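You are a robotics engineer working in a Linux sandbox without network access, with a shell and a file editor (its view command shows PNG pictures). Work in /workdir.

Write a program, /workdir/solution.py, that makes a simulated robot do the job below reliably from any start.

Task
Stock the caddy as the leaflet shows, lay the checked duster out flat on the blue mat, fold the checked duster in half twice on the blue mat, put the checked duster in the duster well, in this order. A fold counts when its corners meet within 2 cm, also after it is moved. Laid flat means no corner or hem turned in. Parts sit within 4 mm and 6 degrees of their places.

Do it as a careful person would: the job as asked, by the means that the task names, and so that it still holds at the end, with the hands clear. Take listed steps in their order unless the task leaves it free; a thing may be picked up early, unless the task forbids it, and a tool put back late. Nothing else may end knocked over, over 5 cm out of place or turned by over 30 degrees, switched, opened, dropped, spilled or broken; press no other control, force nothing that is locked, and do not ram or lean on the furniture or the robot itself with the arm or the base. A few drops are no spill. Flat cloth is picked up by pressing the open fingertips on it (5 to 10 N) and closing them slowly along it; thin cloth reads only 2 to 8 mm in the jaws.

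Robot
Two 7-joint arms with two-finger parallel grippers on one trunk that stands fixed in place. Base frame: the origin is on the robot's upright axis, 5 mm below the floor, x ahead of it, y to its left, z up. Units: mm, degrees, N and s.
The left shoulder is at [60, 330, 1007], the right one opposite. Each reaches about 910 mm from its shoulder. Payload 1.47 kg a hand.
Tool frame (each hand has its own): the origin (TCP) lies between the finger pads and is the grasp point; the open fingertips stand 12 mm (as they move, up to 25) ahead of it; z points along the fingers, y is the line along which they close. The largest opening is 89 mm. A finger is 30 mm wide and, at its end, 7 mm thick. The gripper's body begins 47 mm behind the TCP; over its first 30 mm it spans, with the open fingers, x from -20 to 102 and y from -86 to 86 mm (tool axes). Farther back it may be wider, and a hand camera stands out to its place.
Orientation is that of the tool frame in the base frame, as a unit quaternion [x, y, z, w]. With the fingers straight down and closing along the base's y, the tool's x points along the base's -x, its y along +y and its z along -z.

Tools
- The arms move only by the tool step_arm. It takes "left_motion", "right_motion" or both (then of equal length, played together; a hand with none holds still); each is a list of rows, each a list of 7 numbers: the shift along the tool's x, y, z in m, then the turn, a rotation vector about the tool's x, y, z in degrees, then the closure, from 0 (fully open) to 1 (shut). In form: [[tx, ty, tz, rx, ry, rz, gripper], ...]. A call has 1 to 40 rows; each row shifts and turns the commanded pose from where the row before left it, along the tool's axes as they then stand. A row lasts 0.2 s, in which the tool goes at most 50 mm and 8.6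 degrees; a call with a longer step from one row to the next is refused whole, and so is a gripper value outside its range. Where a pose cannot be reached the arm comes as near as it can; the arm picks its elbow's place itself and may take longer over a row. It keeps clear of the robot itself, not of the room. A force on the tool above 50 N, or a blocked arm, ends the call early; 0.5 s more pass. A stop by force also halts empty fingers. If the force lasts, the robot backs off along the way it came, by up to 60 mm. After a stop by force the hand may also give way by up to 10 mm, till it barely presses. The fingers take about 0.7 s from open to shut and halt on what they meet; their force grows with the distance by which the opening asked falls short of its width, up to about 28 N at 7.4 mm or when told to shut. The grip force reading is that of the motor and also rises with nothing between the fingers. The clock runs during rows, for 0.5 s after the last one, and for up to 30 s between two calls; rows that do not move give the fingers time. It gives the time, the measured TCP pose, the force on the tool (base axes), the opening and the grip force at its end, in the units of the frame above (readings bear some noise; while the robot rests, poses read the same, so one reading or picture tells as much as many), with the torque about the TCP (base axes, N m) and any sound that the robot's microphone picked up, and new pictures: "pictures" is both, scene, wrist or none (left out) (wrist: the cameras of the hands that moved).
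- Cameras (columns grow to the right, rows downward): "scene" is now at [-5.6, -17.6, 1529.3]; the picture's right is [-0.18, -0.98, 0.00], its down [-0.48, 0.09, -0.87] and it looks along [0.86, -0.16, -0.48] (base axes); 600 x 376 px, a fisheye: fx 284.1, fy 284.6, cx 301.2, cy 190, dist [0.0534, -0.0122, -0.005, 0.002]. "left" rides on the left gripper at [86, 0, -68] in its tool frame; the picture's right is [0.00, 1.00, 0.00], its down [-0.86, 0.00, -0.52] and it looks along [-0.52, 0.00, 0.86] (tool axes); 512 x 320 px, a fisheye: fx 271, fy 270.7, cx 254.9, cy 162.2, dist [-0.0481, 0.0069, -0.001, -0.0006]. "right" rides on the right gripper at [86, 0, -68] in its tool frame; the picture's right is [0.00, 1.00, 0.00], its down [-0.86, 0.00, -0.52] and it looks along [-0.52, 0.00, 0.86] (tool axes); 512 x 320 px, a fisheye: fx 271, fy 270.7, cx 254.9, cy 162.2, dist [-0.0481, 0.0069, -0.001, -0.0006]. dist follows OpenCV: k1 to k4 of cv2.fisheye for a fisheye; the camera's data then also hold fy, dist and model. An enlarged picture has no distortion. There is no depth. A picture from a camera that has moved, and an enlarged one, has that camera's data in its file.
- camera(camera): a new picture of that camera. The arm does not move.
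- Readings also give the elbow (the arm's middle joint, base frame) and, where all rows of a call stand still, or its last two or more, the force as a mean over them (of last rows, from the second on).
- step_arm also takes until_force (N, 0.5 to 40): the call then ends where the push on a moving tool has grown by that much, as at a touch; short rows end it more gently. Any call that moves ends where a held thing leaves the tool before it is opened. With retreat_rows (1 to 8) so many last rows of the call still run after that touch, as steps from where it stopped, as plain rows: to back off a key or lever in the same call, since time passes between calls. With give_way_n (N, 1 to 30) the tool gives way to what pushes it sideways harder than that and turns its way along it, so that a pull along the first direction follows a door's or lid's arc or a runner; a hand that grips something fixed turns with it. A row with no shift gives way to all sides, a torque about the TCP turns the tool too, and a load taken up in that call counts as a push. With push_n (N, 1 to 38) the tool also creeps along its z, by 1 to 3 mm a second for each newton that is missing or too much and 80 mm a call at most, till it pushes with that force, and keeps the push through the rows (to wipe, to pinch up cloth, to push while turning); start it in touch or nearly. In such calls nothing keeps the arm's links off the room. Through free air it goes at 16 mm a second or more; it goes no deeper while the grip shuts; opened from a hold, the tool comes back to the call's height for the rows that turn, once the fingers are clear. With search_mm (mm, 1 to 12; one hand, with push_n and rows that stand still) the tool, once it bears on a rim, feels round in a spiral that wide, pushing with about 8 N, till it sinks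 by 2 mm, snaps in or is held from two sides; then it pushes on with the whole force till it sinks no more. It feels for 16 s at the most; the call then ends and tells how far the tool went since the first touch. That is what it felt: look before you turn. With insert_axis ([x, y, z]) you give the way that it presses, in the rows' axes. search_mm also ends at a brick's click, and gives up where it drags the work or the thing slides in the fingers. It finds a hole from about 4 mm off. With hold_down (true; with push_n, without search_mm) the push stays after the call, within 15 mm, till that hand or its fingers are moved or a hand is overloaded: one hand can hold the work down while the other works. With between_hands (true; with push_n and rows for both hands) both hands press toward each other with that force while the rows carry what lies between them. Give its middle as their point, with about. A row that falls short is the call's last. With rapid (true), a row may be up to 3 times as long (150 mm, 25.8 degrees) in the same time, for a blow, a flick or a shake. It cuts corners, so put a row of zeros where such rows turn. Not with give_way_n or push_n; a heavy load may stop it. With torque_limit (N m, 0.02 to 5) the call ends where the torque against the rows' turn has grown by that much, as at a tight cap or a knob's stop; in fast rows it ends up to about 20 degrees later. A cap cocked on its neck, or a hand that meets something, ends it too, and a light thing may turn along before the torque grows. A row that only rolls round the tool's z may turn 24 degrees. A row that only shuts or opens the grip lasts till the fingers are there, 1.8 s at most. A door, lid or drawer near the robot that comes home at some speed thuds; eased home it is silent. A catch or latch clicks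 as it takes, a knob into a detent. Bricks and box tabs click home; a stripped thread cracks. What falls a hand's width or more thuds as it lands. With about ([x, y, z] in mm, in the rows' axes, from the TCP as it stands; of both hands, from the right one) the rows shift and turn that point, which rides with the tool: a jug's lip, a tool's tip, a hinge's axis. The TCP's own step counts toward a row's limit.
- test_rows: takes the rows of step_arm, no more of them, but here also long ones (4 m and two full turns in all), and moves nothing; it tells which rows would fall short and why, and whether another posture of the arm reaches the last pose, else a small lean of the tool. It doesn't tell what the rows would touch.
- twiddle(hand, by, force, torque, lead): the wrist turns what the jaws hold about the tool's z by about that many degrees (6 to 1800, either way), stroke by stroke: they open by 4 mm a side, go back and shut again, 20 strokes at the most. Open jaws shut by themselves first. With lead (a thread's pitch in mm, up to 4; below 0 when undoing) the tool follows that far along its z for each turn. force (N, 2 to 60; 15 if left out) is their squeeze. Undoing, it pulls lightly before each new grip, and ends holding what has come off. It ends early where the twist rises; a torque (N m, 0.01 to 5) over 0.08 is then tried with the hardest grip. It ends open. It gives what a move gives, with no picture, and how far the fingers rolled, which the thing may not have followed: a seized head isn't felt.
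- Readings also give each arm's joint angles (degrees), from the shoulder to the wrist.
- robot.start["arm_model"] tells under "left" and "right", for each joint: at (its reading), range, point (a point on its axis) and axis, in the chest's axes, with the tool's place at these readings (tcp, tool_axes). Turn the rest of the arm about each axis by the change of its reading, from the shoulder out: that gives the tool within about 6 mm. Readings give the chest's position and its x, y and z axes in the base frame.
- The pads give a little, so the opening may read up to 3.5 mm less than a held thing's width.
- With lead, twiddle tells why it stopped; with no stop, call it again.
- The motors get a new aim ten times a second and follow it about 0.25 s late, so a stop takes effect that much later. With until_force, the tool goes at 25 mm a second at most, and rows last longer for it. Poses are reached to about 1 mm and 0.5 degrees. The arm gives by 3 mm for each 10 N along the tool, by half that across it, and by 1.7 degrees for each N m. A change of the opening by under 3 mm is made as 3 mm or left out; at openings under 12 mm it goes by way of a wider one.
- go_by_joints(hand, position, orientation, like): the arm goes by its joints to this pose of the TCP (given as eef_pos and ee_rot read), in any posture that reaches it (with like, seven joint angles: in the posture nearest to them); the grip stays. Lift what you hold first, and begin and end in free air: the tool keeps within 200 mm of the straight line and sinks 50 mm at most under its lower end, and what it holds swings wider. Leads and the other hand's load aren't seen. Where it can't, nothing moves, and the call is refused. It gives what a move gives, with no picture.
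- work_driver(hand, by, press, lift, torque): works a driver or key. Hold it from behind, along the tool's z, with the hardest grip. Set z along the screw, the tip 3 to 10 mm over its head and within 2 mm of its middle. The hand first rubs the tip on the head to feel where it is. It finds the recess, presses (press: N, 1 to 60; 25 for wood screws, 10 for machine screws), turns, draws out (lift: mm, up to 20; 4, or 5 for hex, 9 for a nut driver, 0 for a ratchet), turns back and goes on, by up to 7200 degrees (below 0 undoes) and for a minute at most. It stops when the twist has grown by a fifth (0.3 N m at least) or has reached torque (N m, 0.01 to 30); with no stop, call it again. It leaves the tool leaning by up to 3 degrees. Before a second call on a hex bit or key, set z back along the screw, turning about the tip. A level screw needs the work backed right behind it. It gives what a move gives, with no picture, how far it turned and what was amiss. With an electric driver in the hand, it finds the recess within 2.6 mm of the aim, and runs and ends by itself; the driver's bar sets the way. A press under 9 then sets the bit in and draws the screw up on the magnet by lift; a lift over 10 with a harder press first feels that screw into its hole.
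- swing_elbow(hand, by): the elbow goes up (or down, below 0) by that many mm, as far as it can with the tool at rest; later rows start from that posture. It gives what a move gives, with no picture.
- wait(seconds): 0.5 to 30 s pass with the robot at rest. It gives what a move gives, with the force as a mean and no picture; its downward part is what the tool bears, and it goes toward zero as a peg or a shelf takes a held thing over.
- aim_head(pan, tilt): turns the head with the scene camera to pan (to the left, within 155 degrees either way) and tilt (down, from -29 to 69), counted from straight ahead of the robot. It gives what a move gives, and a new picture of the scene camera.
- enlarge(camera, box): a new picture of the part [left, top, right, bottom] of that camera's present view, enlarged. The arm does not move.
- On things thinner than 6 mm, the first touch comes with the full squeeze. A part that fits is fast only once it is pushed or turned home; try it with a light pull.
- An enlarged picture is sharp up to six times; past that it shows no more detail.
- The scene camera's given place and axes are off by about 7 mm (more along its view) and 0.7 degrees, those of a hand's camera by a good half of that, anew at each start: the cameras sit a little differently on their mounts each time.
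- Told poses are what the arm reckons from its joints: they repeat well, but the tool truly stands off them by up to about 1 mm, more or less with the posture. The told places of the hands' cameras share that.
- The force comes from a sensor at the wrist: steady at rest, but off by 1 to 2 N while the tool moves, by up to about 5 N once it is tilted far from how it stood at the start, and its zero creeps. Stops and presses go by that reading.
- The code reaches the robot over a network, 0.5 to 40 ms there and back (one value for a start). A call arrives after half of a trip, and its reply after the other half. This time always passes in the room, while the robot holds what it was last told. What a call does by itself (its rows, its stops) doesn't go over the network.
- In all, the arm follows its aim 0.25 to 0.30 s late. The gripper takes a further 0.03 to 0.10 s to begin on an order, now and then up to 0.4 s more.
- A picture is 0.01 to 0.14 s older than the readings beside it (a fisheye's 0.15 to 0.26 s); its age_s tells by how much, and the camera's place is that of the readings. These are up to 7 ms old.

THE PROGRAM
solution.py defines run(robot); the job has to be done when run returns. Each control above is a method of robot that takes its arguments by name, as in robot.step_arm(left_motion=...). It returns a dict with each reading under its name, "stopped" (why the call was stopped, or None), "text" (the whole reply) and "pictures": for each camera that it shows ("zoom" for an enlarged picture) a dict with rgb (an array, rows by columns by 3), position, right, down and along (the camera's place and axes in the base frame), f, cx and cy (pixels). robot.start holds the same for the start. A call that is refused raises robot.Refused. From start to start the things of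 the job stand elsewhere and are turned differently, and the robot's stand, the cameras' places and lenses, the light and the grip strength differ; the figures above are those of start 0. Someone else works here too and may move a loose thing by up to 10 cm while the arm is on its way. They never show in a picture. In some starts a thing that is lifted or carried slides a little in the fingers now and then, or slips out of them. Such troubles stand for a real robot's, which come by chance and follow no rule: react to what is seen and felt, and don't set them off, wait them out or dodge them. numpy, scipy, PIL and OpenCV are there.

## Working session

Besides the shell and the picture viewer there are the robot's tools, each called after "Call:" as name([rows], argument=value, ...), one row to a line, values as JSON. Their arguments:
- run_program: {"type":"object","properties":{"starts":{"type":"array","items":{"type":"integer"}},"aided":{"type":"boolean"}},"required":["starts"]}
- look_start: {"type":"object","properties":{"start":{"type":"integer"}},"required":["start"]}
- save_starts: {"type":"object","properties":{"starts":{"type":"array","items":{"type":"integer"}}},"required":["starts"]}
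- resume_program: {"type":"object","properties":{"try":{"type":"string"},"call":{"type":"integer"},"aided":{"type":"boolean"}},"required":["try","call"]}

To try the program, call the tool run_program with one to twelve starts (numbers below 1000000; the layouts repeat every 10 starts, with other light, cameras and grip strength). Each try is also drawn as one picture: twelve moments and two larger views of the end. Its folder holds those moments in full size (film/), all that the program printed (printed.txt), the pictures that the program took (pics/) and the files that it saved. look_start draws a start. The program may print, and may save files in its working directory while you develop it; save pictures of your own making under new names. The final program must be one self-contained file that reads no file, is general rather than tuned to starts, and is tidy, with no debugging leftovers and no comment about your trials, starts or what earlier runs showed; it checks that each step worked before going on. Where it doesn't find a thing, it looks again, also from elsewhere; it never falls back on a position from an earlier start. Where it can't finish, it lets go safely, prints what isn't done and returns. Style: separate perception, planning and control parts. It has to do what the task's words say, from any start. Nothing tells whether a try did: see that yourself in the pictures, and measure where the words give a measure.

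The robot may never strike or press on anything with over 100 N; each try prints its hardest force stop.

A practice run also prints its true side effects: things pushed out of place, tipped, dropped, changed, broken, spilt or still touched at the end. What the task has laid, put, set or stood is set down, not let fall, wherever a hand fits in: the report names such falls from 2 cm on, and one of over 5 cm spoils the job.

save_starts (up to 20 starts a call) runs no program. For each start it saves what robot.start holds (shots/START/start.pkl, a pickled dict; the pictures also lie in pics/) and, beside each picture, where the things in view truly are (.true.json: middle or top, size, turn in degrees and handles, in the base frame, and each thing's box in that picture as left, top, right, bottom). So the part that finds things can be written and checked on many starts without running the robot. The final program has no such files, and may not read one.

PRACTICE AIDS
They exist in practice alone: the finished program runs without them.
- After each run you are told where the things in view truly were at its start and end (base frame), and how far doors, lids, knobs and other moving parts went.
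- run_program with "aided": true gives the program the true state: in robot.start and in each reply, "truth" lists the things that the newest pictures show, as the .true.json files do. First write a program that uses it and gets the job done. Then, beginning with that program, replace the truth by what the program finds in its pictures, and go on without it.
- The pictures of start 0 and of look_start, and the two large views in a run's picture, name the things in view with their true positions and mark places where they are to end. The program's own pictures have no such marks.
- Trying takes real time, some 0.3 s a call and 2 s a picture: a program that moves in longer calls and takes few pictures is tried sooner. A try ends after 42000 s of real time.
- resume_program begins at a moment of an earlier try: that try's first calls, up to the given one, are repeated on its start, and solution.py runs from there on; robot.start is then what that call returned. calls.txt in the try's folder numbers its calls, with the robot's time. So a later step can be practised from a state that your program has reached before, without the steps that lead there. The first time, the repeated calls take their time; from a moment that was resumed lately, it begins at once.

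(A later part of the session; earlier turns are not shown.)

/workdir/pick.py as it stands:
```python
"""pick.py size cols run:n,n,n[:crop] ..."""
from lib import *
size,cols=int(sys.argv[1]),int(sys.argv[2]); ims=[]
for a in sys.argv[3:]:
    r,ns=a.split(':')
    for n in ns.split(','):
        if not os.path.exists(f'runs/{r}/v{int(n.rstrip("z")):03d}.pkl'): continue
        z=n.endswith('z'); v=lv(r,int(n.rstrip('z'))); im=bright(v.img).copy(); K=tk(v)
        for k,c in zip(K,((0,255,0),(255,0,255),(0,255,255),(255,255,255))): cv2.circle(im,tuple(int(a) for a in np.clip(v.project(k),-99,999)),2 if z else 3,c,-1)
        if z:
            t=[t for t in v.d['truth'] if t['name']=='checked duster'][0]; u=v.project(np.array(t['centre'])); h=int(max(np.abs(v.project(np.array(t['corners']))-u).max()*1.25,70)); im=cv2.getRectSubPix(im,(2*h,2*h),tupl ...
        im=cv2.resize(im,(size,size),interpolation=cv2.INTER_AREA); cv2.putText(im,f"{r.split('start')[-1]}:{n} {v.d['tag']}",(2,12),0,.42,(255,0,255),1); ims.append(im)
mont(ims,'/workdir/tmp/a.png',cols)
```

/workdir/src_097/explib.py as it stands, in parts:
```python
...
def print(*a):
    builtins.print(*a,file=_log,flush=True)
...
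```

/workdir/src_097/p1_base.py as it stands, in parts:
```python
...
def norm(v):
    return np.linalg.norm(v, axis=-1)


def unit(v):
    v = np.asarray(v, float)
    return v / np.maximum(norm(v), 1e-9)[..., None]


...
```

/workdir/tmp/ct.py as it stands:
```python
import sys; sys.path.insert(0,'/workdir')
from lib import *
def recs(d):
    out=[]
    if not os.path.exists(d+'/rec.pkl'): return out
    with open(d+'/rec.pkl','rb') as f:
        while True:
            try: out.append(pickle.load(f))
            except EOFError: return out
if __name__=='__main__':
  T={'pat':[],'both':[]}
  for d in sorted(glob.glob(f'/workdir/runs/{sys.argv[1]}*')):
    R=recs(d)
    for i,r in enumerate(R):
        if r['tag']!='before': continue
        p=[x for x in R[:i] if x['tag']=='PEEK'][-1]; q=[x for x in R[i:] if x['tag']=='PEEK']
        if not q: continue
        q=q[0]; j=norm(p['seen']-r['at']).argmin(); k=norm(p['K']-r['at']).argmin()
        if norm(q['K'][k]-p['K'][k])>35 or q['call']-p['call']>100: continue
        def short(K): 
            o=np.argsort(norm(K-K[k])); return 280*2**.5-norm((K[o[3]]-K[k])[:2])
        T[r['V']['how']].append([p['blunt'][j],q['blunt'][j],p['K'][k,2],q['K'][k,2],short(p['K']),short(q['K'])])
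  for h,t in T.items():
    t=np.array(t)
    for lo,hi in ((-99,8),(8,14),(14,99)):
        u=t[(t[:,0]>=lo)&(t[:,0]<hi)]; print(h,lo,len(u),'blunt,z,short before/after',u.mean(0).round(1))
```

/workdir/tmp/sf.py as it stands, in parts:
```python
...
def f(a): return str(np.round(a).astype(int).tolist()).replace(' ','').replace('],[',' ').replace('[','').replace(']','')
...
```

```bash
cd /workdir && cat tmp/hist.py; python3 tmp/hist.py 097 | cut -c1-420; grep -E "LOOK|width|peek|misfit|TROUBLE|FLAT" runs/097_start94/log.txt | head -60 | cut -c1-170
```

```text
import sys; sys.path.insert(0,'/workdir/tmp')
from sf import *
ims=[]
for d in sorted(glob.glob(f'/workdir/runs/{sys.argv[1]}*')):
    L=[l.split() for l in open(d+'/log.txt') if l.startswith('c')]; W=[(int(l[0][1:]),'W'+l[3][:3]) for l in L if len(l)>3 and l[2]=='width']
    R=recs(d); end=[r['call'] for r in R if r['tag']=='FLAT']+[9999]; ev=[w for w in W if w[0]<end[0]]
    for r in R:
        if r['tag']=='PEEK' and r['call']<=end[0]:
            q=r['quad']; K=r['K'][[norm(r['K']-c).argmin() for c in q]]; inw=unit(q.mean(0)-q)
            ideal=q.mean(0)-inw*198
            ev.append((r['call'],'('+' '.join(f"{a:.0f}^{z:.0f}" for a,z in zip(norm((K-ideal)[:,:2]),K[:,2]))+')'))
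    print(d[-2:],' '.join(e[1] for e in sorted(ev)))
    for r in R:
        if r['tag']=='FLAT':
            for k in range(4):
                v=lv(d.split('/')[-1],r['n']-3+k); q=r['quad']; c=q[k]+25*unit(q.mean(0)-q[k])
                S=Silhouette(v,v.mat*Pose(c),(45,45)); im=cv2.resize(draw_sil(S,v.mat(r['K'])),(125,125)); cv2.putText(im,f"{d[-2:]}.{k}",(2,12),0,.42,(255,255,255),1); ims.append(im)
            break
mont(ims,'/workdir/tmp/a.png',12)
01 W362 W255 W198 W146 W207 W197 W273 (5^4 2^12 8^10 2^3) (5^4 4^5 3^10 3^3) (5^4 4^5 4^12 2^3)
06 W213 W229 W195 W361 W266 (2^6 9^7 23^12 1^1) (2^6 9^7 4^19 2^1) (1^6 6^7 5^19 3^1)
90 W254 W211 W269 W287 (5^2 3^7 9^19 7^6) (5^2 3^6 6^16 9^4) W271 (14^2 23^16 16^11 9^2) (14^2 4^13 9^13 10^2)
91 W365 W244 W280 (2^1 8^1 2^1 7^1) (0^1 8^1 3^1 7^1)
92 W199 W293 W270 (20^15 5^8 10^9 16^1) (6^13 3^7 8^9 16^1) (5^14 3^6 7^8 16^1)
93 W221 W237 W262 (1^1 32^16 12^1 9^11) (2^1 5^15 12^1 8^11) (3^1 5^16 10^1 9^11)
94 W217 W175 W297 W218 W183 W245 W263 (25^1 38^23 23^10 3^1) (18^1 21^20 12^13 8^3) (19^1 21^20 12^13 8^3) W267 (18^1 22^15 10^16 8^3) (20^1 9^14 12^16 9^3) (19^1 7^15 8^14 8^4) (19^1 8^15 10^14 9^4) W275 W274 (21^1 25^16 21^9 10^1) (17^1 16^11 17^9 11^1)
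95 W224 W231 W279 W274 W259 (6^14 15^17 21^15 8^2) (5^11 5^8 4^18 4^2) (4^11 5^8 3^18 7^2)
96 W195 W279 W273 (8^2 15^12 15^2 3^10) (9^2 10^9 15^2 0^7) W270 (7^2 12^12 7^11 16^3) (7^2 3^13 8^2 16^3)
97 W389 W274 (6^1 17^16 11^12 3^1) (8^1 7^3 7^5 4^1) (8^1 8^1 5^4 6^1)
98 W357 W267 (6^3 7^5 7^10 9^1) (6^3 8^2 5^7 9^1)
99 W218 W267 (8^13 22^20 7^13 4^3) (2^14 1^12 1^15 3^3) (1^13 1^12 4^14 4^3)
c130 t265 LOOK 45 share 0.32 [148 176 129 236] rag 17 | [[43,25,1],[-33,-6,16],[103,-143,1],[95,20,6]] open 0.29 top 55
c132 t266 LOOK 46 share 0.32 [149 174 129 238] rag 17 | [[43,25,1],[-33,-6,16],[103,-143,1],[95,20,6]] open 0.29 top 55
c143 t291 LOOK 48 share 0.37 [253 142 141 246] rag 31 | [[-88,87,1],[-62,-55,81],[-83,81,4],[-7,110,1]] open 0.29 top 95
c152 t311 width 217.25 [ 0.3  2.2 -0.3] [2.20 3.00]
c159 t325 LOOK 51 share 0.56 [241 252 121 282] rag 16 | [[43,163,3],[78,-10,28],[-82,0,31],[32,252,1]] open 0.5 top 37
c181 t369 width 175.24 [ 0.2  1.5 -0.9] [1.90 3.70]
c188 t384 LOOK 56 share 0.66 [278 239 273 158] rag 14 | [[-25,121,10],[123,-17,2],[138,191,2],[-142,180,19]] open 0.6 top 37
c210 t428 width 297.75 [0.  1.2 0. ] [1.50 1.50]
c217 t442 LOOK 61 share 0.96 [271 285 292 280] rag 21 | [[-174,-76,19],[-160,165,3],[103,187,14],[103,-80,8]] open 0.9 top 18
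c230 t469 TROUBLE <run_path>.Trouble: a move was stopped in row 19 (right hand): the held thing left the tool; the commanded pose is now the measured one
c237 t483 LOOK 64 share 0.37 [211 177 190 171] rag 35 | [[-26,220,3],[-47,225,43],[-60,241,10],[-107,130,6]] open 0.31 top 66
c248 t506 LOOK 66 share 0.50 [151 255 243 199] rag 23 | [[-68,0,11],[15,102,18],[-145,29,11],[-53,-66,40]] open 0.41 top 108
c257 t524 width 218.59 [ 0.   2.6 -0.3] [3.00 2.20]
c264 t538 LOOK 69 share 0.45 [134 271 214 183] rag 22 | [[-44,5,18],[73,183,10],[-67,103,1],[78,-26,1]] open 0.38 top 36
c286 t581 width 183.63 [ 0.   2.  -0.2] [3.30 1.90]
c293 t597 LOOK 74 share 0.71 [264 199 302 220] rag 13 | [[-125,191,11],[92,157,11],[101,11,14],[-149,64,10]] open 0.65 top 33
c307 t627 width 245.83 [ 0.   0.9 -0.6] [3.30 1.90]
c314 t643 LOOK 78 share 0.96 [279 294 284 279] rag 26 | [[-146,177,1],[-84,-48,7],[157,-58,22],[127,194,8]] open 0.89 top 21
c336 t686 width 263.90 [ 0.   1.3 -0.5] [1.90 1.50]
c343 t701 LOOK 83 share 1.00 [277 288 303 286] rag 11 | [[99,-70,23],[-128,-69,1],[-152,191,1],[116,187,10]] open 0.9 top 27
c351 t714 peek 87 [[[-133.  -80.] 20] [[102. -79.] 9] [[127. 178.] 15] [[-149.  187.] 11]]
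c409 t834 LOOK 92 share 1.02 [288 283 298 289] rag 8 | [[118,-81,20],[-132,-75,1],[-154,190,3],[127,189,13]] open 0.91 top 21
c417 t847 peek 96 [[[-138.  -85.] 18] [[121. -70.] 12] [[125. 185.] 11] [[-151.  187.] 9]]
c433 t879 LOOK 98 share 1.02 [287 283 298 290] rag 8 | [[118,-81,20],[-132,-74,1],[-154,190,3],[127,189,13]] open 0.91 top 21
c441 t892 peek 102 [[[-137.  -86.] 19] [[120. -71.] 12] [[125. 184.] 11] [[-151.  187.] 8]]
c441 t892 misfit 8.44 10.85
c455 t922 width 267.00 [ 0.1  2.  -0.7] [1.50 1.50]
c462 t935 LOOK 106 share 1.01 [282 285 297 293] rag 7 | [[117,-63,15],[-135,-85,1],[-174,183,3],[107,196,16]] open 0.93 top 15
c470 t948 peek 110 [[[-140.  -97.] 17] [[116. -64.] 16] [[104. 192.] 14] [[-170.  181.] 8]]
c507 t1025 TROUBLE <run_path>.Trouble: the duster has been moved
c512 t1033 LOOK 114 share 1.02 [281 287 299 291] rag 7 | [[153,-43,14],[-106,-49,1],[-145,216,3],[136,230,16]] open 0.94 top 15
c520 t1045 peek 118 [[[-110.  -60.] 20] [[149. -39.] 10] [[134. 226.] 13] [[-141.  214.] 9]]
c571 t1157 LOOK 123 share 1.03 [283 288 298 291] rag 7 | [[155,-46,15],[-105,-49,1],[-143,216,4],[140,232,14]] open 0.94 top 14
c579 t1169 peek 127 [[[-110.  -60.] 19] [[152. -42.] 8] [[138. 229.] 9] [[-139.  215.] 8]]
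c595 t1201 LOOK 129 share 1.03 [284 285 300 292] rag 7 | [[155,-45,15],[-105,-52,1],[-146,214,4],[137,231,14]] open 0.94 top 14
c603 t1213 peek 133 [[[-109.  -63.] 19] [[153. -39.] 8] [[135. 228.] 10] [[-142.  212.] 9]]
c603 t1213 misfit 8.03 10.32
c617 t1243 width 275.88 [ 0.2  1.4 -1.1] [1.50 2.20]
c624 t1257 LOOK 137 share 1.04 [297 292 288 288] rag 8 | [[-160,-95,1],[97,-58,12],[115,193,11],[-167,187,1]] open 0.94 top 17
c650 t1306 width 274.86 [ 0.5  0.6 -1.3] [1.50 1.50]
c655 t1316 TROUBLE! <run_path>.Trouble: the duster does not lie flat
c659 t1322 LOOK 144 share 1.02 [289 283 292 293] rag 6 | [[123,-78,16],[-146,-84,1],[-169,179,1],[103,195,9]] open 0.94 top 16
c667 t1335 peek 148 [[[-132.  -99.] 16] [[125. -68.] 13] [[100. 205.] 10] [[-167.  178.] 6]]
c711 t1425 LOOK 152 share 1.03 [289 285 293 293] rag 7 | [[132,-80,11],[-149,-100,1],[-167,177,1],[108,195,9]] open 0.95 top 12
c719 t1438 peek 156 [[[-147. -102.] 5] [[133. -71.] 9] [[101. 203.] 12] [[-164.  178.] 7]]
c719 t1438 misfit 7.91 6.69
c719 t1438 FLAT
c733 t1463 LOOK 159 share 0.99 [283 285 278 293] rag 6 | [[62,-106,11],[-218,-109,-8],[-221,168,-5],[54,172,9]] open 0.94 top 12
c763 t1525 LOOK 168 share 0.51 [139 283 147 302] rag 7 | [[-39,-105,10],[-36,-95,28],[-41,182,15],[-36,171,9]] open 0.48 top 27
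c776 t1552 LOOK 171 share 0.53 [329 147 270 149] rag 14 | [[109,153,10],[99,157,28],[-177,156,14],[-166,161,9]] open 0.48 top 27
c789 t1578 LOOK 174 share 0.49 [303 145 250 149] rag 14 | [[62,173,10],[51,176,28],[-226,158,13],[-216,162,9]] open 0.49 top 27
c793 t1585 TROUBLE <run_path>.Trouble: the duster has been moved
c797 t1592 LOOK 177 share 0.49 [303 145 250 149] rag 14 | [[62,173,10],[51,176,28],[-226,158,13],[-216,162,9]] open 0.49 top 27
c810 t1616 LOOK 180 share 0.48 [300 145 240 151] rag 12 | [[49,196,10],[38,199,28],[-238,157,4],[-229,161,-2]] open 0.48 top 27
c846 t1694 LOOK 190 share 0.29 [174 161 139 149] rag 15 | [[-48,189,9],[-51,192,10],[-46,195,14],[-71,207,15]] open 0.26 top 32
c857 t1718 LOOK 192 share 0.28 [167 146 144 143] rag 7 | [[-154,161,8],[-158,159,8],[-160,165,13],[-179,141,13]] open 0.27 top 31
c883 t1766 LOOK 194 share 0.28 [165 145 151 147] rag 7 | [[-153,160,6],[-155,157,7],[-157,164,10],[-178,138,11]] open 0.27 top 32
c896 t1790 LOOK 197 share 0.24 [139 151 122 143] rag 6 | [[-220,163,6],[-221,160,7],[-226,166,10],[-240,135,11]] open 0.27 top 31
c918 t1833 TROUBLE! <run_path>.Trouble: the duster does not lie folded in the well
c923 t1840 LOOK 205 share 0.00 [0 0 0 0] rag 0 | [[117,482,22],[115,482,26],[114,497,28],[77,508,20]] open 0.28 top 44
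```

```bash
cd /workdir && python3 tmp/sf.py 097
```

```text
101 F1 96 1.5 1.5 peek 5,-3 2,-2 |jaw -9,-10 -9,2 |rel 12,4 8,-8 |trk 4,4 5,1 |moved 2,0 0,-1 |aimed 1,2 5,-5 |ERR -2,-8,4 -1,-11,-1
106 F1 89 1.9 1.6 peek 1,0 6,4 |jaw -9,-8 -4,9 |rel 11,8 5,-12 |trk -1,10 10,0 |moved 4,4 0,0 |aimed 5,12 1,-10 |ERR 4,-4,-4 -9,-13,-1
90 F1 100 1.6 1.6 peek 6,-5 -1,2 |jaw -10,-10 -3,5 |rel 14,4 10,-1 |trk -1,11 3,-5 |moved -1,0 4,-2 |aimed 5,14 1,-11 |ERR 11,-4,3 1,0,2
91 F1 76 1.8 2.1 peek 4,2 3,1 |jaw -15,-8 -3,6 |rel 18,11 6,-7 |trk 5,-2 2,-2 |moved 0,0 0,0 |aimed 8,6 -2,3 |ERR 5,11,0 -1,6,4
91 F1 165 2.1 2.1 peek 2,3 -8,-1 |jaw -7,-5 3,7 |rel 9,5 1,-3 |trk 7,-1 4,-5 |moved 2,-1 2,0 |aimed 7,1 -1,5 |ERR -1,2,0 -1,14,-4
92 F1 80 1.9 1.9 peek 2,2 -3,-3 |jaw -7,-3 -15,7 |rel 13,6 18,-8 |trk -6,7 6,-3 |moved -7,-2 6,-3 |aimed 7,12 -1,-7 |ERR 24,8,2 -6,0,0
92 F1 166 1.6 1.6 peek 3,2 -1,-9 |jaw -11,-5 -20,1 |rel 13,7 19,-13 |trk 4,7 8,-1 |moved -2,0 3,0 |aimed 5,1 1,3 |ERR 5,-5,0 -10,-7,-4
93 F1 80 1.7 1.7 peek -2,2 7,4 |jaw -9,-1 -14,0 |rel 19,3 13,1 |trk 6,-1 7,-6 |moved 5,0 -1,-2 |aimed 3,7 3,-8 |ERR 3,10,0 -5,0,9
94 F1 159 1.5 1.5 peek 0,-1 -1,2 |jaw -9,-2 0,5 |rel 11,6 0,0 |trk 8,-9 0,-10 |moved 3,2 -1,1 |aimed 2,2 4,-4 |ERR -5,11,6 3,10,18
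94 F1 238 1.9 1.9 peek 1,-4 4,10 |jaw -9,-7 -7,4 |rel 14,5 9,-7 |trk 1,11 0,2 |moved -1,1 3,-1 |aimed 10,5 -4,8 |ERR 15,-10,-2 -5,4,10
94 F1 351 1.5 1.5 peek -1,2 6,-6 |jaw -8,-2 -6,-2 |rel 12,6 10,-9 |trk 5,4 3,-9 |moved 1,0 3,0 |aimed -3,-5 9,-5 |ERR -6,-8,0 7,-6,12
95 F1 85 1.7 2.0 peek 2,1 -3,-3 |jaw -8,-4 1,3 |rel 12,8 4,-6 |trk 11,1 12,2 |moved 1,2 4,-1 |aimed 3,4 3,-2 |ERR -5,3,-3 -7,-5,-1
96 F1 89 1.5 2.1 peek 1,2 2,2 |jaw -11,-6 -3,6 |rel 14,9 7,-1 |trk 2,-1 4,-4 |moved 0,0 1,-1 |aimed 3,4 3,-5 |ERR 3,6,2 3,5,1
97 F1 75 1.6 2.0 peek 2,2 1,6 |jaw -16,-7 3,11 |rel 18,5 1,-4 |trk 5,-4 1,0 |moved 2,1 1,-1 |aimed 2,-2 4,-1 |ERR -2,-1,4 6,9,10
97 F1 169 2.0 1.6 peek 2,2 3,-2 |jaw -12,-5 -4,2 |rel 11,6 13,-3 |trk 3,2 14,2 |moved 0,1 3,0 |aimed -1,-1 7,-7 |ERR -4,-4,2 -2,-10,9
98 F1 82 1.6 1.6 peek 2,1 3,4 |jaw -13,-5 -15,8 |rel 12,9 10,-8 |trk 3,3 6,3 |moved 1,1 0,0 |aimed 1,5 6,-10 |ERR -4,5,7 -6,-10,7
98 F1 160 2.0 2.0 peek 3,1 0,2 |jaw -12,-6 -11,6 |rel 8,11 11,-10 |trk -6,-5 4,2 |moved 1,0 0,0 |aimed 4,6 2,-5 |ERR 5,16,5 -3,-11,7
99 F1 84 1.9 1.9 peek 4,-3 -1,-1 |jaw -2,-7 0,4 |rel 4,4 1,-7 |trk 6,5 4,-5 |moved 1,1 4,-3 |aimed 3,5 3,-4 |ERR -2,-4,-1 -3,2,1
   peek 2,2,-5 1,1,-4 +- 2,1,2 3,4,8;   jaw -9,-6,16 -4,5,16 +- 3,3,1 6,3,3;   rel 12,6,-25 8,-7,-24 +- 2,3,7 6,4,4;   trk 4,2,7 4,-2,6 +- 3,6,8 3,5,7;   moved 1,0,0 1,-1,-1 +- 2,1,1 2,1,1;   aimed 3,4,0 3,-5,0 +- 3,4,0 3,4,0;   ERR 1,1,1 -2,0,3 +- 6,8,3 5,9,6;
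101 F2 111 2.5 2.9 peek -1,0 8,-1 |jaw -8,-7 -26,-8 |rel 8,6 18,14 |trk -8,2 2,2 |moved 1,2 0,2 |aimed 2,1 2,1 |ERR 11,-5,-1 -7,1,6
106 F2 104 2.6 2.6 peek -1,0 6,3 |jaw -9,-4 -23,-3 |rel 12,4 19,10 |trk -8,10 4,0 |moved -1,0 0,0 |aimed 3,2 3,2 |ERR 15,-11,-3 -5,6,4
90 F2 115 2.4 2.8 peek -4,-10 -1,0 |jaw 4,-8 -14,-1 |rel 5,7 20,6 |trk 2,2 3,2 |moved 5,-1 4,-1 |aimed 3,0 3,0 |ERR 7,-4,1 4,3,3
91 F2 91 2.4 2.8 peek -1,1 9,-3 |jaw -15,-5 -13,-11 |rel 19,8 15,8 |trk -2,-1 5,-1 |moved 0,1 0,1 |aimed 3,1 3,1 |ERR 11,3,0 1,-3,4
91 F2 180 2.8 3.5 peek 5,-1 7,2 |jaw -13,-6 -12,-5 |rel 13,7 15,4 |trk -12,1 3,1 |moved 5,3 4,1 |aimed 3,1 3,1 |ERR 11,-3,9 -1,-3,5
92 F2 95 2.5 3.1 peek -1,-1 7,-24 |jaw -15,-2 -11,-28 |rel 19,5 5,5 |trk -2,2 0,8 |moved -7,1 -4,2 |aimed 7,5 7,5 |ERR 16,6,7 2,-27,6
92 F2 181 2.5 2.8 peek -1,1 5,7 |jaw -6,-4 -22,0 |rel 11,3 21,6 |trk 2,4 10,-7 |moved 3,-2 6,-1 |aimed 4,1 4,1 |ERR 5,-4,0 -12,13,6
94 F2 180 3.0 2.2 peek 1,1 10,5 |jaw -12,6 -16,4 |rel 16,5 -5,19 |trk 2,-4 14,-5 |moved 10,8 1,6 |aimed 3,-1 3,-1 |ERR 5,3,4 -23,18,6
94 F2 253 2.2 3.0 peek -9,-14 0,2 |jaw 6,-10 -23,-1 |rel 11,-19 33,-14 |trk 0,-4 5,1 |moved 3,0 3,2 |aimed 2,-1 2,-1 |ERR 17,-29,-8 5,-22,5
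94 F2 366 2.2 2.2 peek -2,0 7,-6 |jaw 0,-1 -15,-4 |rel 12,-5 20,2 |trk -4,-3 0,5 |moved -3,6 7,-5 |aimed 4,0 4,0 |ERR 17,-12,11 -4,-5,1
95 F2 100 2.8 3.6 peek -4,-4 0,2 |jaw -13,-6 -9,-2 |rel 18,8 11,8 |trk 2,2 6,-6 |moved 4,3 4,3 |aimed 4,1 4,1 |ERR 3,-1,1 -4,11,2
96 F2 104 2.5 2.9 peek 1,0 6,-3 |jaw -5,-5 -2,-11 |rel 15,0 8,0 |trk -1,2 5,-1 |moved 6,-4 5,-2 |aimed 5,2 5,2 |ERR 9,-3,1 1,-8,6
97 F2 90 2.3 2.9 peek 4,5 2,4 |jaw -2,-2 -9,-3 |rel 4,7 8,7 |trk 2,0 12,-5 |moved 4,3 0,1 |aimed 3,0 3,0 |ERR 1,0,4 -8,8,5
97 F2 184 2.3 2.9 peek -2,1 2,-2 |jaw -3,-3 -14,-4 |rel 11,9 14,14 |trk -4,3 5,2 |moved 0,3 1,5 |aimed 3,0 3,0 |ERR 16,-1,2 -2,2,1
98 F2 97 2.8 2.8 peek 0,2 7,6 |jaw -12,-4 -10,-3 |rel 14,8 12,4 |trk -4,9 5,3 |moved 0,-1 1,2 |aimed 4,2 4,2 |ERR 11,-2,5 1,-2,6
98 F2 175 2.4 2.8 peek -1,1 16,-3 |jaw -10,-4 -17,-14 |rel 14,8 8,9 |trk -5,5 6,2 |moved -1,2 0,3 |aimed 5,2 5,2 |ERR 14,-1,7 -11,-8,8
99 F2 99 2.6 3.2 peek -1,0 3,0 |jaw -3,-2 -14,0 |rel 8,5 12,10 |trk 3,0 6,0 |moved -1,5 0,3 |aimed 4,2 4,2 |ERR 7,-3,0 -5,5,2
   peek -1,0,1 6,0,0 +- 1,1,6 3,4,10;   jaw -8,-4,19 -14,-3,19 +- 7,3,1 5,3,3;   rel 12,6,-27 14,7,-27 +- 4,3,4 9,4,6;   trk -2,2,6 5,1,7 +- 5,3,4 2,3,5;   moved 1,2,-2 1,2,-2 +- 3,3,3 2,1,3;   aimed 3,1,0 3,1,0 +- 1,1,0 1,1,0;   ERR 11,-3,1 -4,1,5 +- 6,3,4 7,9,1;
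```

```bash
cd /workdir && cat > tmp/pr.py <<'E'
import sys; sys.path.insert(0,'/workdir/tmp')
from sf import *
for d in sorted(glob.glob(f'/workdir/runs/{sys.argv[1]}*')):
    for r in recs(d):
        if r['tag']=='PROBED':
            K=r['K']; rel=(K-r['V']['v1'])*[1,-1,1]; h=np.array([p[1] for p in r['probes']]); 
            print(d[-3:],round(norm(K[:,None]-K).max()),f(rel[np.argsort(rel[:,2])]).ljust(42),(h-h[-1]).round(1)[:-1])
print([p[0] for p in r['probes']])
E
python3 tmp/pr.py 097
```

```text
101 14 -2,10,3 2,-3,3 -2,0,3 -5,6,4               [3.8 4.6 4.3 4.1 2.6 4.3 4.4 2.7 4.1]
106 19 2,-7,1 3,-3,1 -2,-1,2 -5,9,4               [3.9 4.7 4.4 4.1 2.9 4.4 4.3 3.6 3.7]
t90 10 3,6,6 1,0,7 3,7,8 6,7,12                   [4.1 4.4 4.1 3.5 2.  3.2 3.1 1.6 2.6]
t91 10 5,3,1 3,9,2 0,-1,2 5,2,5                   [4.2 4.5 4.3 3.7 1.5 4.  4.4 2.5 4.1]
t91 13 -2,10,2 1,-3,4 0,-2,6 1,1,8                [4.1 4.8 4.6 3.9 3.2 4.2 4.4 3.3 4.1]
t92 27 1,9,1 9,15,3 0,-2,6 25,6,7                 [3.8 4.6 4.1 3.1 1.7 4.3 3.4 2.3 2.9]
t92 20 8,-8,1 -2,4,4 -7,4,6 6,1,12                [3.8 4.5 4.3 4.1 1.9 3.6 4.3 2.1 3.8]
t94 34 8,2,6 6,5,7 4,-2,10 -17,24,11              [2.9 3.2 3.3 1.7 0.5 2.1 3.  0.9 2.2]
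t94 39 0,1,4 35,-17,5 21,-9,6 10,5,12             [4.3 3.3 3.1 2.2 1.5 3.1 2.3 2.5 1.5]
t94 26 0,15,4 7,5,12 18,2,15 21,11,19             [4.2 4.5 4.4 4.  1.2 2.8 2.3 1.2 2.1]
t95 16 11,-1,4 3,4,4 3,-1,6 5,13,7                [3.9 4.3 4.1 4.  1.8 3.1 3.2 2.8 2. ]
t96 10 1,3,6 -2,8,7 1,-1,8 4,1,11                 [3.9 4.6 4.5 3.6 2.8 4.  4.2 3.6 4. ]
t97 14 6,-5,1 -1,-2,5 -3,0,6 -2,-3,12             [4.1 4.8 4.7 4.  2.5 4.4 4.3 4.3 3.9]
t97 17 -1,14,1 -1,4,3 -5,4,5 -1,-2,5              [4.1 4.6 4.1 3.2 1.6 3.7 4.2 2.4 3.8]
t98 16 -1,10,1 2,-1,3 1,-2,4 2,-3,9               [4.  4.6 4.3 3.8 2.8 4.3 4.4 3.8 3.8]
t98 16 1,11,1 2,-1,4 0,-3,6 7,10,12               [4.3 4.6 4.8 4.7 1.9 4.3 4.8 3.6 3.6]
t99 8 2,1,3 -1,4,4 0,-3,4 -5,4,5                 [4.  4.6 4.3 4.1 2.3 4.5 4.6 3.3 4. ]
[(45, 45), (26, 26), (19, 19), (12, 12), (5, 5), (12, 26), (26, 12), (4, 26), (26, 4), (30, -15)]
```

```bash
cd /workdir && python3 pick.py 215 6 097_start94:84,93,99,107,115,124,130,145,149,153,154,155 ; grep -E "smooth" runs/097_start94/log.txt | head -18 | cut -c1-130
```

```text
c357 t729 smooth 87 [[right [-129.9  -76.3] [-43.  -2.  -3.] 0 50.30]] [[0.4 0.5 5. ]]
c371 t759 smooth 88 [[right [ 98.8 -75.2] [44. 11.  6.] 0 50.30]] [[-1.2  0.2  4.6]]
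c385 t787 smooth 89 [[left [123.1 174.8] [-47.  27. -24.] 0 49.60]] [[-0.5 -0.2  4.9]]
c399 t816 smooth 90 [[right [-145.7  184. ] [47. -3.  2.] 0 50.30]] [[ 0.4 -0.9  5.2]]
c423 t861 smooth 96 [[right [-134.8  -81.2] [-44.  -2.  -3.] 0 50.00]] [[0.3 0.8 4. ]]
c476 t963 smooth 110 [[right [-136.9  -92.7] [-40.  -2.  -3.] 0 50.00]] [[0.3 0.7 4.6]]
c490 t993 smooth 111 [[right [112.2 -61. ] [50. 16. 13.] 0 50.00]] [[-1.7  0.6  4.7]]
c504 t1022 smooth 112 [[left [100.6 188.6] [-43.  23. -16.] 0 50.00]] [[-1.3 -0.3  4.1]]
c526 t1059 smooth 118 [[right [-106.6  -56.1] [-40.  -2.  -3.] 0 50.00]] [[0.2 0.9 4.4]]
c540 t1089 smooth 119 [[right [140.8 -39.9] [34. 22. 10.] 0 50.00]] [[-1.8  2.3  4.6]]
c561 t1134 smooth 121 [[right [-137.   211.2] [49. -5. -1.] 0 50.00]] [[ 0.9 -0.5  4.9]]
c585 t1182 smooth 127 [[right [-106.3  -56.4] [-40.  -2.  -3.] 0 50.30]] [[0.8 1.  4.5]]
c673 t1349 smooth 148 [[right [-128.5  -95.3] [-39.  -2.  -3.] 0 50.30]] [[0.9 0.6 4.4]]
c687 t1380 smooth 149 [[right [116.4 -69. ] [36. 15.  7.] 0 50.00]] [[-0.8  0.7  4.9]]
c701 t1408 smooth 150 [[left [ 96.6 200.9] [-41.  20. -13.] 0 50.00]] [[-0.9 -0.5  4.8]]
c1026 t2053 smooth 226 [[right [-137.1  -90.5] [-42.  -2.  -3.] 0 50.00]] [[1.1 0.2 4.2]]
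c1040 t2084 smooth 227 [[right [130.7 -82.3] [34. 19.  8.] 0 50.00]] [[-0.7  0.2  4.8]]
c1054 t2113 smooth 228 [[left [114.1 189.6] [-43.  26. -19.] 0 49.60]] [[-0.7 -0.4  4.9]]
```

View /workdir/tmp/a.png

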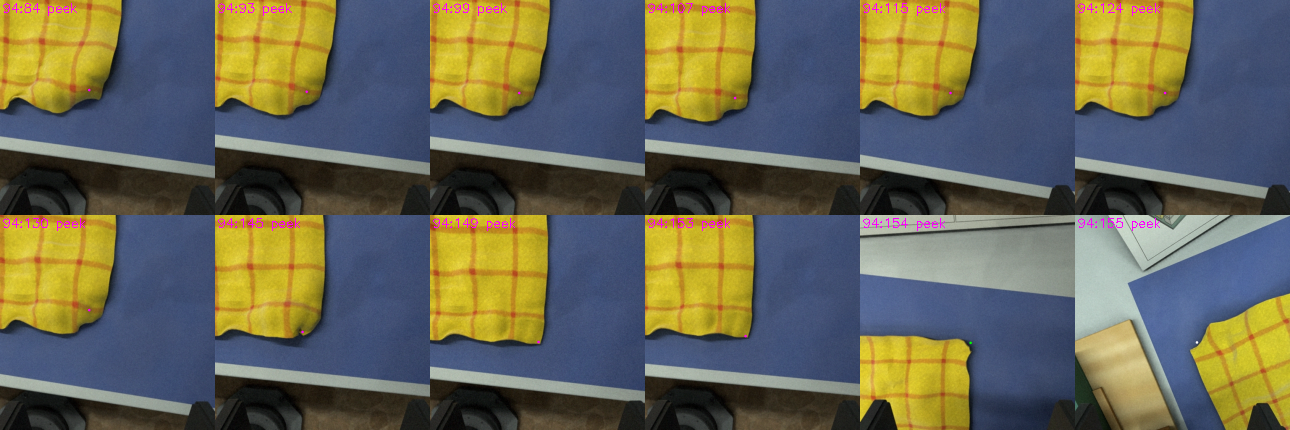

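```bash
cd /workdir
cat > tmp/tk.py <<'E'
import sys; sys.path.insert(0,'/workdir/tmp')
from sf import *
rows=[]
for d in sorted(glob.glob('/workdir/runs/09[047]*')):
    R=recs(d)
    for i,r in enumerate(R):
        if r['tag'] not in('PEEK','FLAT'): continue
        q=r['seen']; K=r['K'][[norm(r['K']-c).argmin() for c in q]]; inw=unit(q.mean(0)-q)
        for k in range(4): rows.append((r['tag']=='FLAT',r['blunt'][k],(K[k]-q[k])@inw[k],K[k,2],k,r['open']))
        if r['tag']=='FLAT': print(d[-11:],r['open'],np.round(r['blunt']),np.sum((K-q)*inw,1).round(),K[:,2].round()) if max(np.sum((K-q)*inw,1))>5 else None
A=np.array(rows)
for lo,hi in ((-9,8),(8,12),(12,14),(14,16),(16,18),(18,20),(20,25),(25,99)):
    s=(A[:,1]>=lo)&(A[:,1]<hi); print(lo,hi,'peek',(s&(A[:,0]==0)).sum(),'inward>6',(s&(A[:,0]==0)&(A[:,2]>6)).sum(),'under',(s&(A[:,0]==0)&(A[:,2]>6)&(A[:,3]<4)).sum(),'| flat',(s&(A[:,0]==1)).sum(),(s&(A[:,0]==1)&(A[:,2]>6)).sum())
print(np.unique(A[A[:,0]==1,5],return_counts=True))
E
python3 tmp/tk.py; cat tmp/site.py | cut -c1-200 | tail -22; cat src/p90_site.py; cat exp/none.py
```

```text
090_start72 0.96 [ 4. 13.  7. 13.] [ 1.  2. -1.  9.] [ 1. 11.  3.  1.]
090_start76 0.95 [ 4. 14. 10.  9.] [ 3. -5.  6. -2.] [ 1. 14.  8.  1.]
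094_start80 0.97 [12.  0.  6.  8.] [-5.  5. -3. -5.] [ 7.  1.  2. 10.]
094_start87 0.97 [13.  1.  7.  9.] [-6. -0. 11. -1.] [8. 2. 2. 2.]
097_start94 0.94 [ 8. -2. 12.  6.] [11.  1. -7.  0.] [ 1.  3. 13.  1.]
097_start97 0.98 [-1. -0.  3.  8.] [ 6. -1.  1. -2.] [1. 1. 4. 1.]
097_start98 0.94 [ 5.  7.  1. -2.] [ 1. -0.  9. -1.] [3. 1. 1. 1.]
-9 8 peek 298 inward>6 4 under 4 | flat 114 2
8 12 peek 139 inward>6 6 under 3 | flat 52 1
12 14 peek 72 inward>6 3 under 2 | flat 25 1
14 16 peek 55 inward>6 3 under 0 | flat 10 0
16 18 peek 42 inward>6 5 under 1 | flat 5 0
18 20 peek 24 inward>6 6 under 5 | flat 2 0
20 25 peek 24 inward>6 6 under 1 | flat 0 0
25 99 peek 2 inward>6 0 under 0 | flat 0 0
(array([0.91, 0.93, 0.94, 0.95, 0.96, 0.97, 0.98]), array([ 8,  4, 28, 28, 52, 56, 32]))
def resume_site(robot):
    site = DEV["site"] = Site(robot); site.cameras.aim_head(8, 48); S = {(722.9632008533562, -257.7037813157559, 745.0308281149983): ([[746.7480456595924, 171.7915420747282, 761.0279600296119], [[0.99
    c, m, mo, w, name = S[min(S, key=lambda k: norm(true_frame("blue mat").p + [0, 0, 2] - k))]; log("site", name)
    site.caddy, site.mat = Pose(*c), Pose(*m)
    site.cameras.mounts = {k: np.array(v) for k, v in mo.items()}; site.cameras.whites = {k: np.array(v) for k, v in w.items()}
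    return site


# ======================================================================================
# The job: finding the workplace
# ======================================================================================

WORK_AHEAD = vec(700, 150, 755)


class Site:
    """The robot with its workplace: where the caddy and the mat are, and how the cameras sit."""

    def __init__(self, robot):
        self.arms = Arms(robot)
        self.cameras = Cameras(robot, self.arms)
        self.caddy = self.mat = None
        self.parts = {}

    def obstacles(self, without=None):
        """The boxes of the caddy, its board and the parts as last seen."""
        return ([box.placed(self.caddy) for box in CADDY + BOARD]
                + [part.box(pose) for part, pose in self.parts.items() if part is not without])

    def relief(self, more=(), without=None, margin=4):
        return Relief(self.mat, [*self.obstacles(without), *more], margin)

    def follow_caddy(self, view):
        """Takes note if the caddy has been shifted."""
        hidden_by = [part.box(pose) for part, pose in self.parts.items()]
        frame, support = fit_model(view, self.caddy, CADDY_RIMS, (5, 3, 2), (10, 10, 0.01, 2), hidden_by)
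        log("caddy", frame.p - self.caddy.p, frame.yaw - self.caddy.yaw, support)  # DEV
        if support < 0.5:
            guess = match_model(view, CADDY_MODEL, self.caddy, (290, 400), (0,), range(-30, 31, 2))
            frame, support = fit_model(view, guess, CADDY_RIMS, (8, 5, 3, 2), (30, 30, 0.01, 5), hidden_by)
        if support > 0.5 and norm(frame(CADDY[0].corners()) - self.caddy(CADDY[0].corners())).max() > 1.5:
            self.caddy = frame

    def survey(self):
        self.arms.park(PARKED)
        for pan, tilt in ((8, 48), (25, 44), (-12, 44)):
            self.cameras.aim_head(pan, tilt)
            view = self.cameras.look("scene", turn_z(pan - 8) @ WORK_AHEAD, 650)
            around, yaws = Pose(WORK_AHEAD), range(-20, 21, 2)
            self.caddy = match_model(view, CADDY_MODEL, around, (400, 800), (0,), yaws)
            self.mat = match_model(view, MAT_MODEL, around.shifted(TABLE_LEVEL * UP), (400, 900), (0,), yaws)
            if self.calibrate_hands() and self.calibrate_head():
                return
        raise Trouble("the caddy and the mat were not found")

    def calibrate_hands(self):
        """The left camera looks at the caddy and the right one at the mat, each from four sides."""
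        frames = {"left": self.caddy * Pose([0, 130, 0]), "right": self.mat * Pose([0, 0, 65])}
        views = {hand: [] for hand in HANDS}
        for at, yaw, lean in (((-70, -30, 200), -80, (10, -12)), ((-180, 0, 210), 0, (58, 0)),
                              ((-70, 30, 200), 80, (10, 12)), ((-60, 0, 200), 0, (25, 0))):
            self.arms.move({hand: within_reach(hand, frames[hand] * tool_pose(at, yaw, lean)) for hand in HANDS},
                           settle=3)
            for hand in HANDS:
                views[hand].append(self.cameras.look(hand, frames[hand].p, 300))
        supports = self.fit_hands(views)
        log("hands", supports, self.cameras.mounts, off_truth(self.caddy, "duster well"), off_truth(self.mat, "blue mat"))  # DEV
        self.arms.park(PARKED)
        return min(supports) > 0.55

    def fit_hands(self, views):
        mounts = self.cameras.mounts
        mounts["left"], self.caddy, first = calibrate(views["left"], CADDY_MODEL, self.caddy, 24)
        level = Pose([*self.mat.p[:2], self.caddy.p[2] + TABLE_LEVEL], self.mat.R)
        mounts["right"], self.mat, second = calibrate(views["right"], MAT_MODEL, level, 0)
        return first, second

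    def calibrate_head(self):
        """Finds the head camera's mounting error from the caddy and the mat, whose places are known by now."""
        views = [self.cameras.look("scene", self.caddy([0, 70, 0]), 270), self.cameras.look("scene", self.mat.p, 320)]
        self.cameras.mounts["scene"], support = fit_mount(views, (CADDY_MODEL, MAT_MODEL), (self.caddy, self.mat))
        log("head", support, self.cameras.mounts["scene"])  # DEV
        return support > 0.55
```

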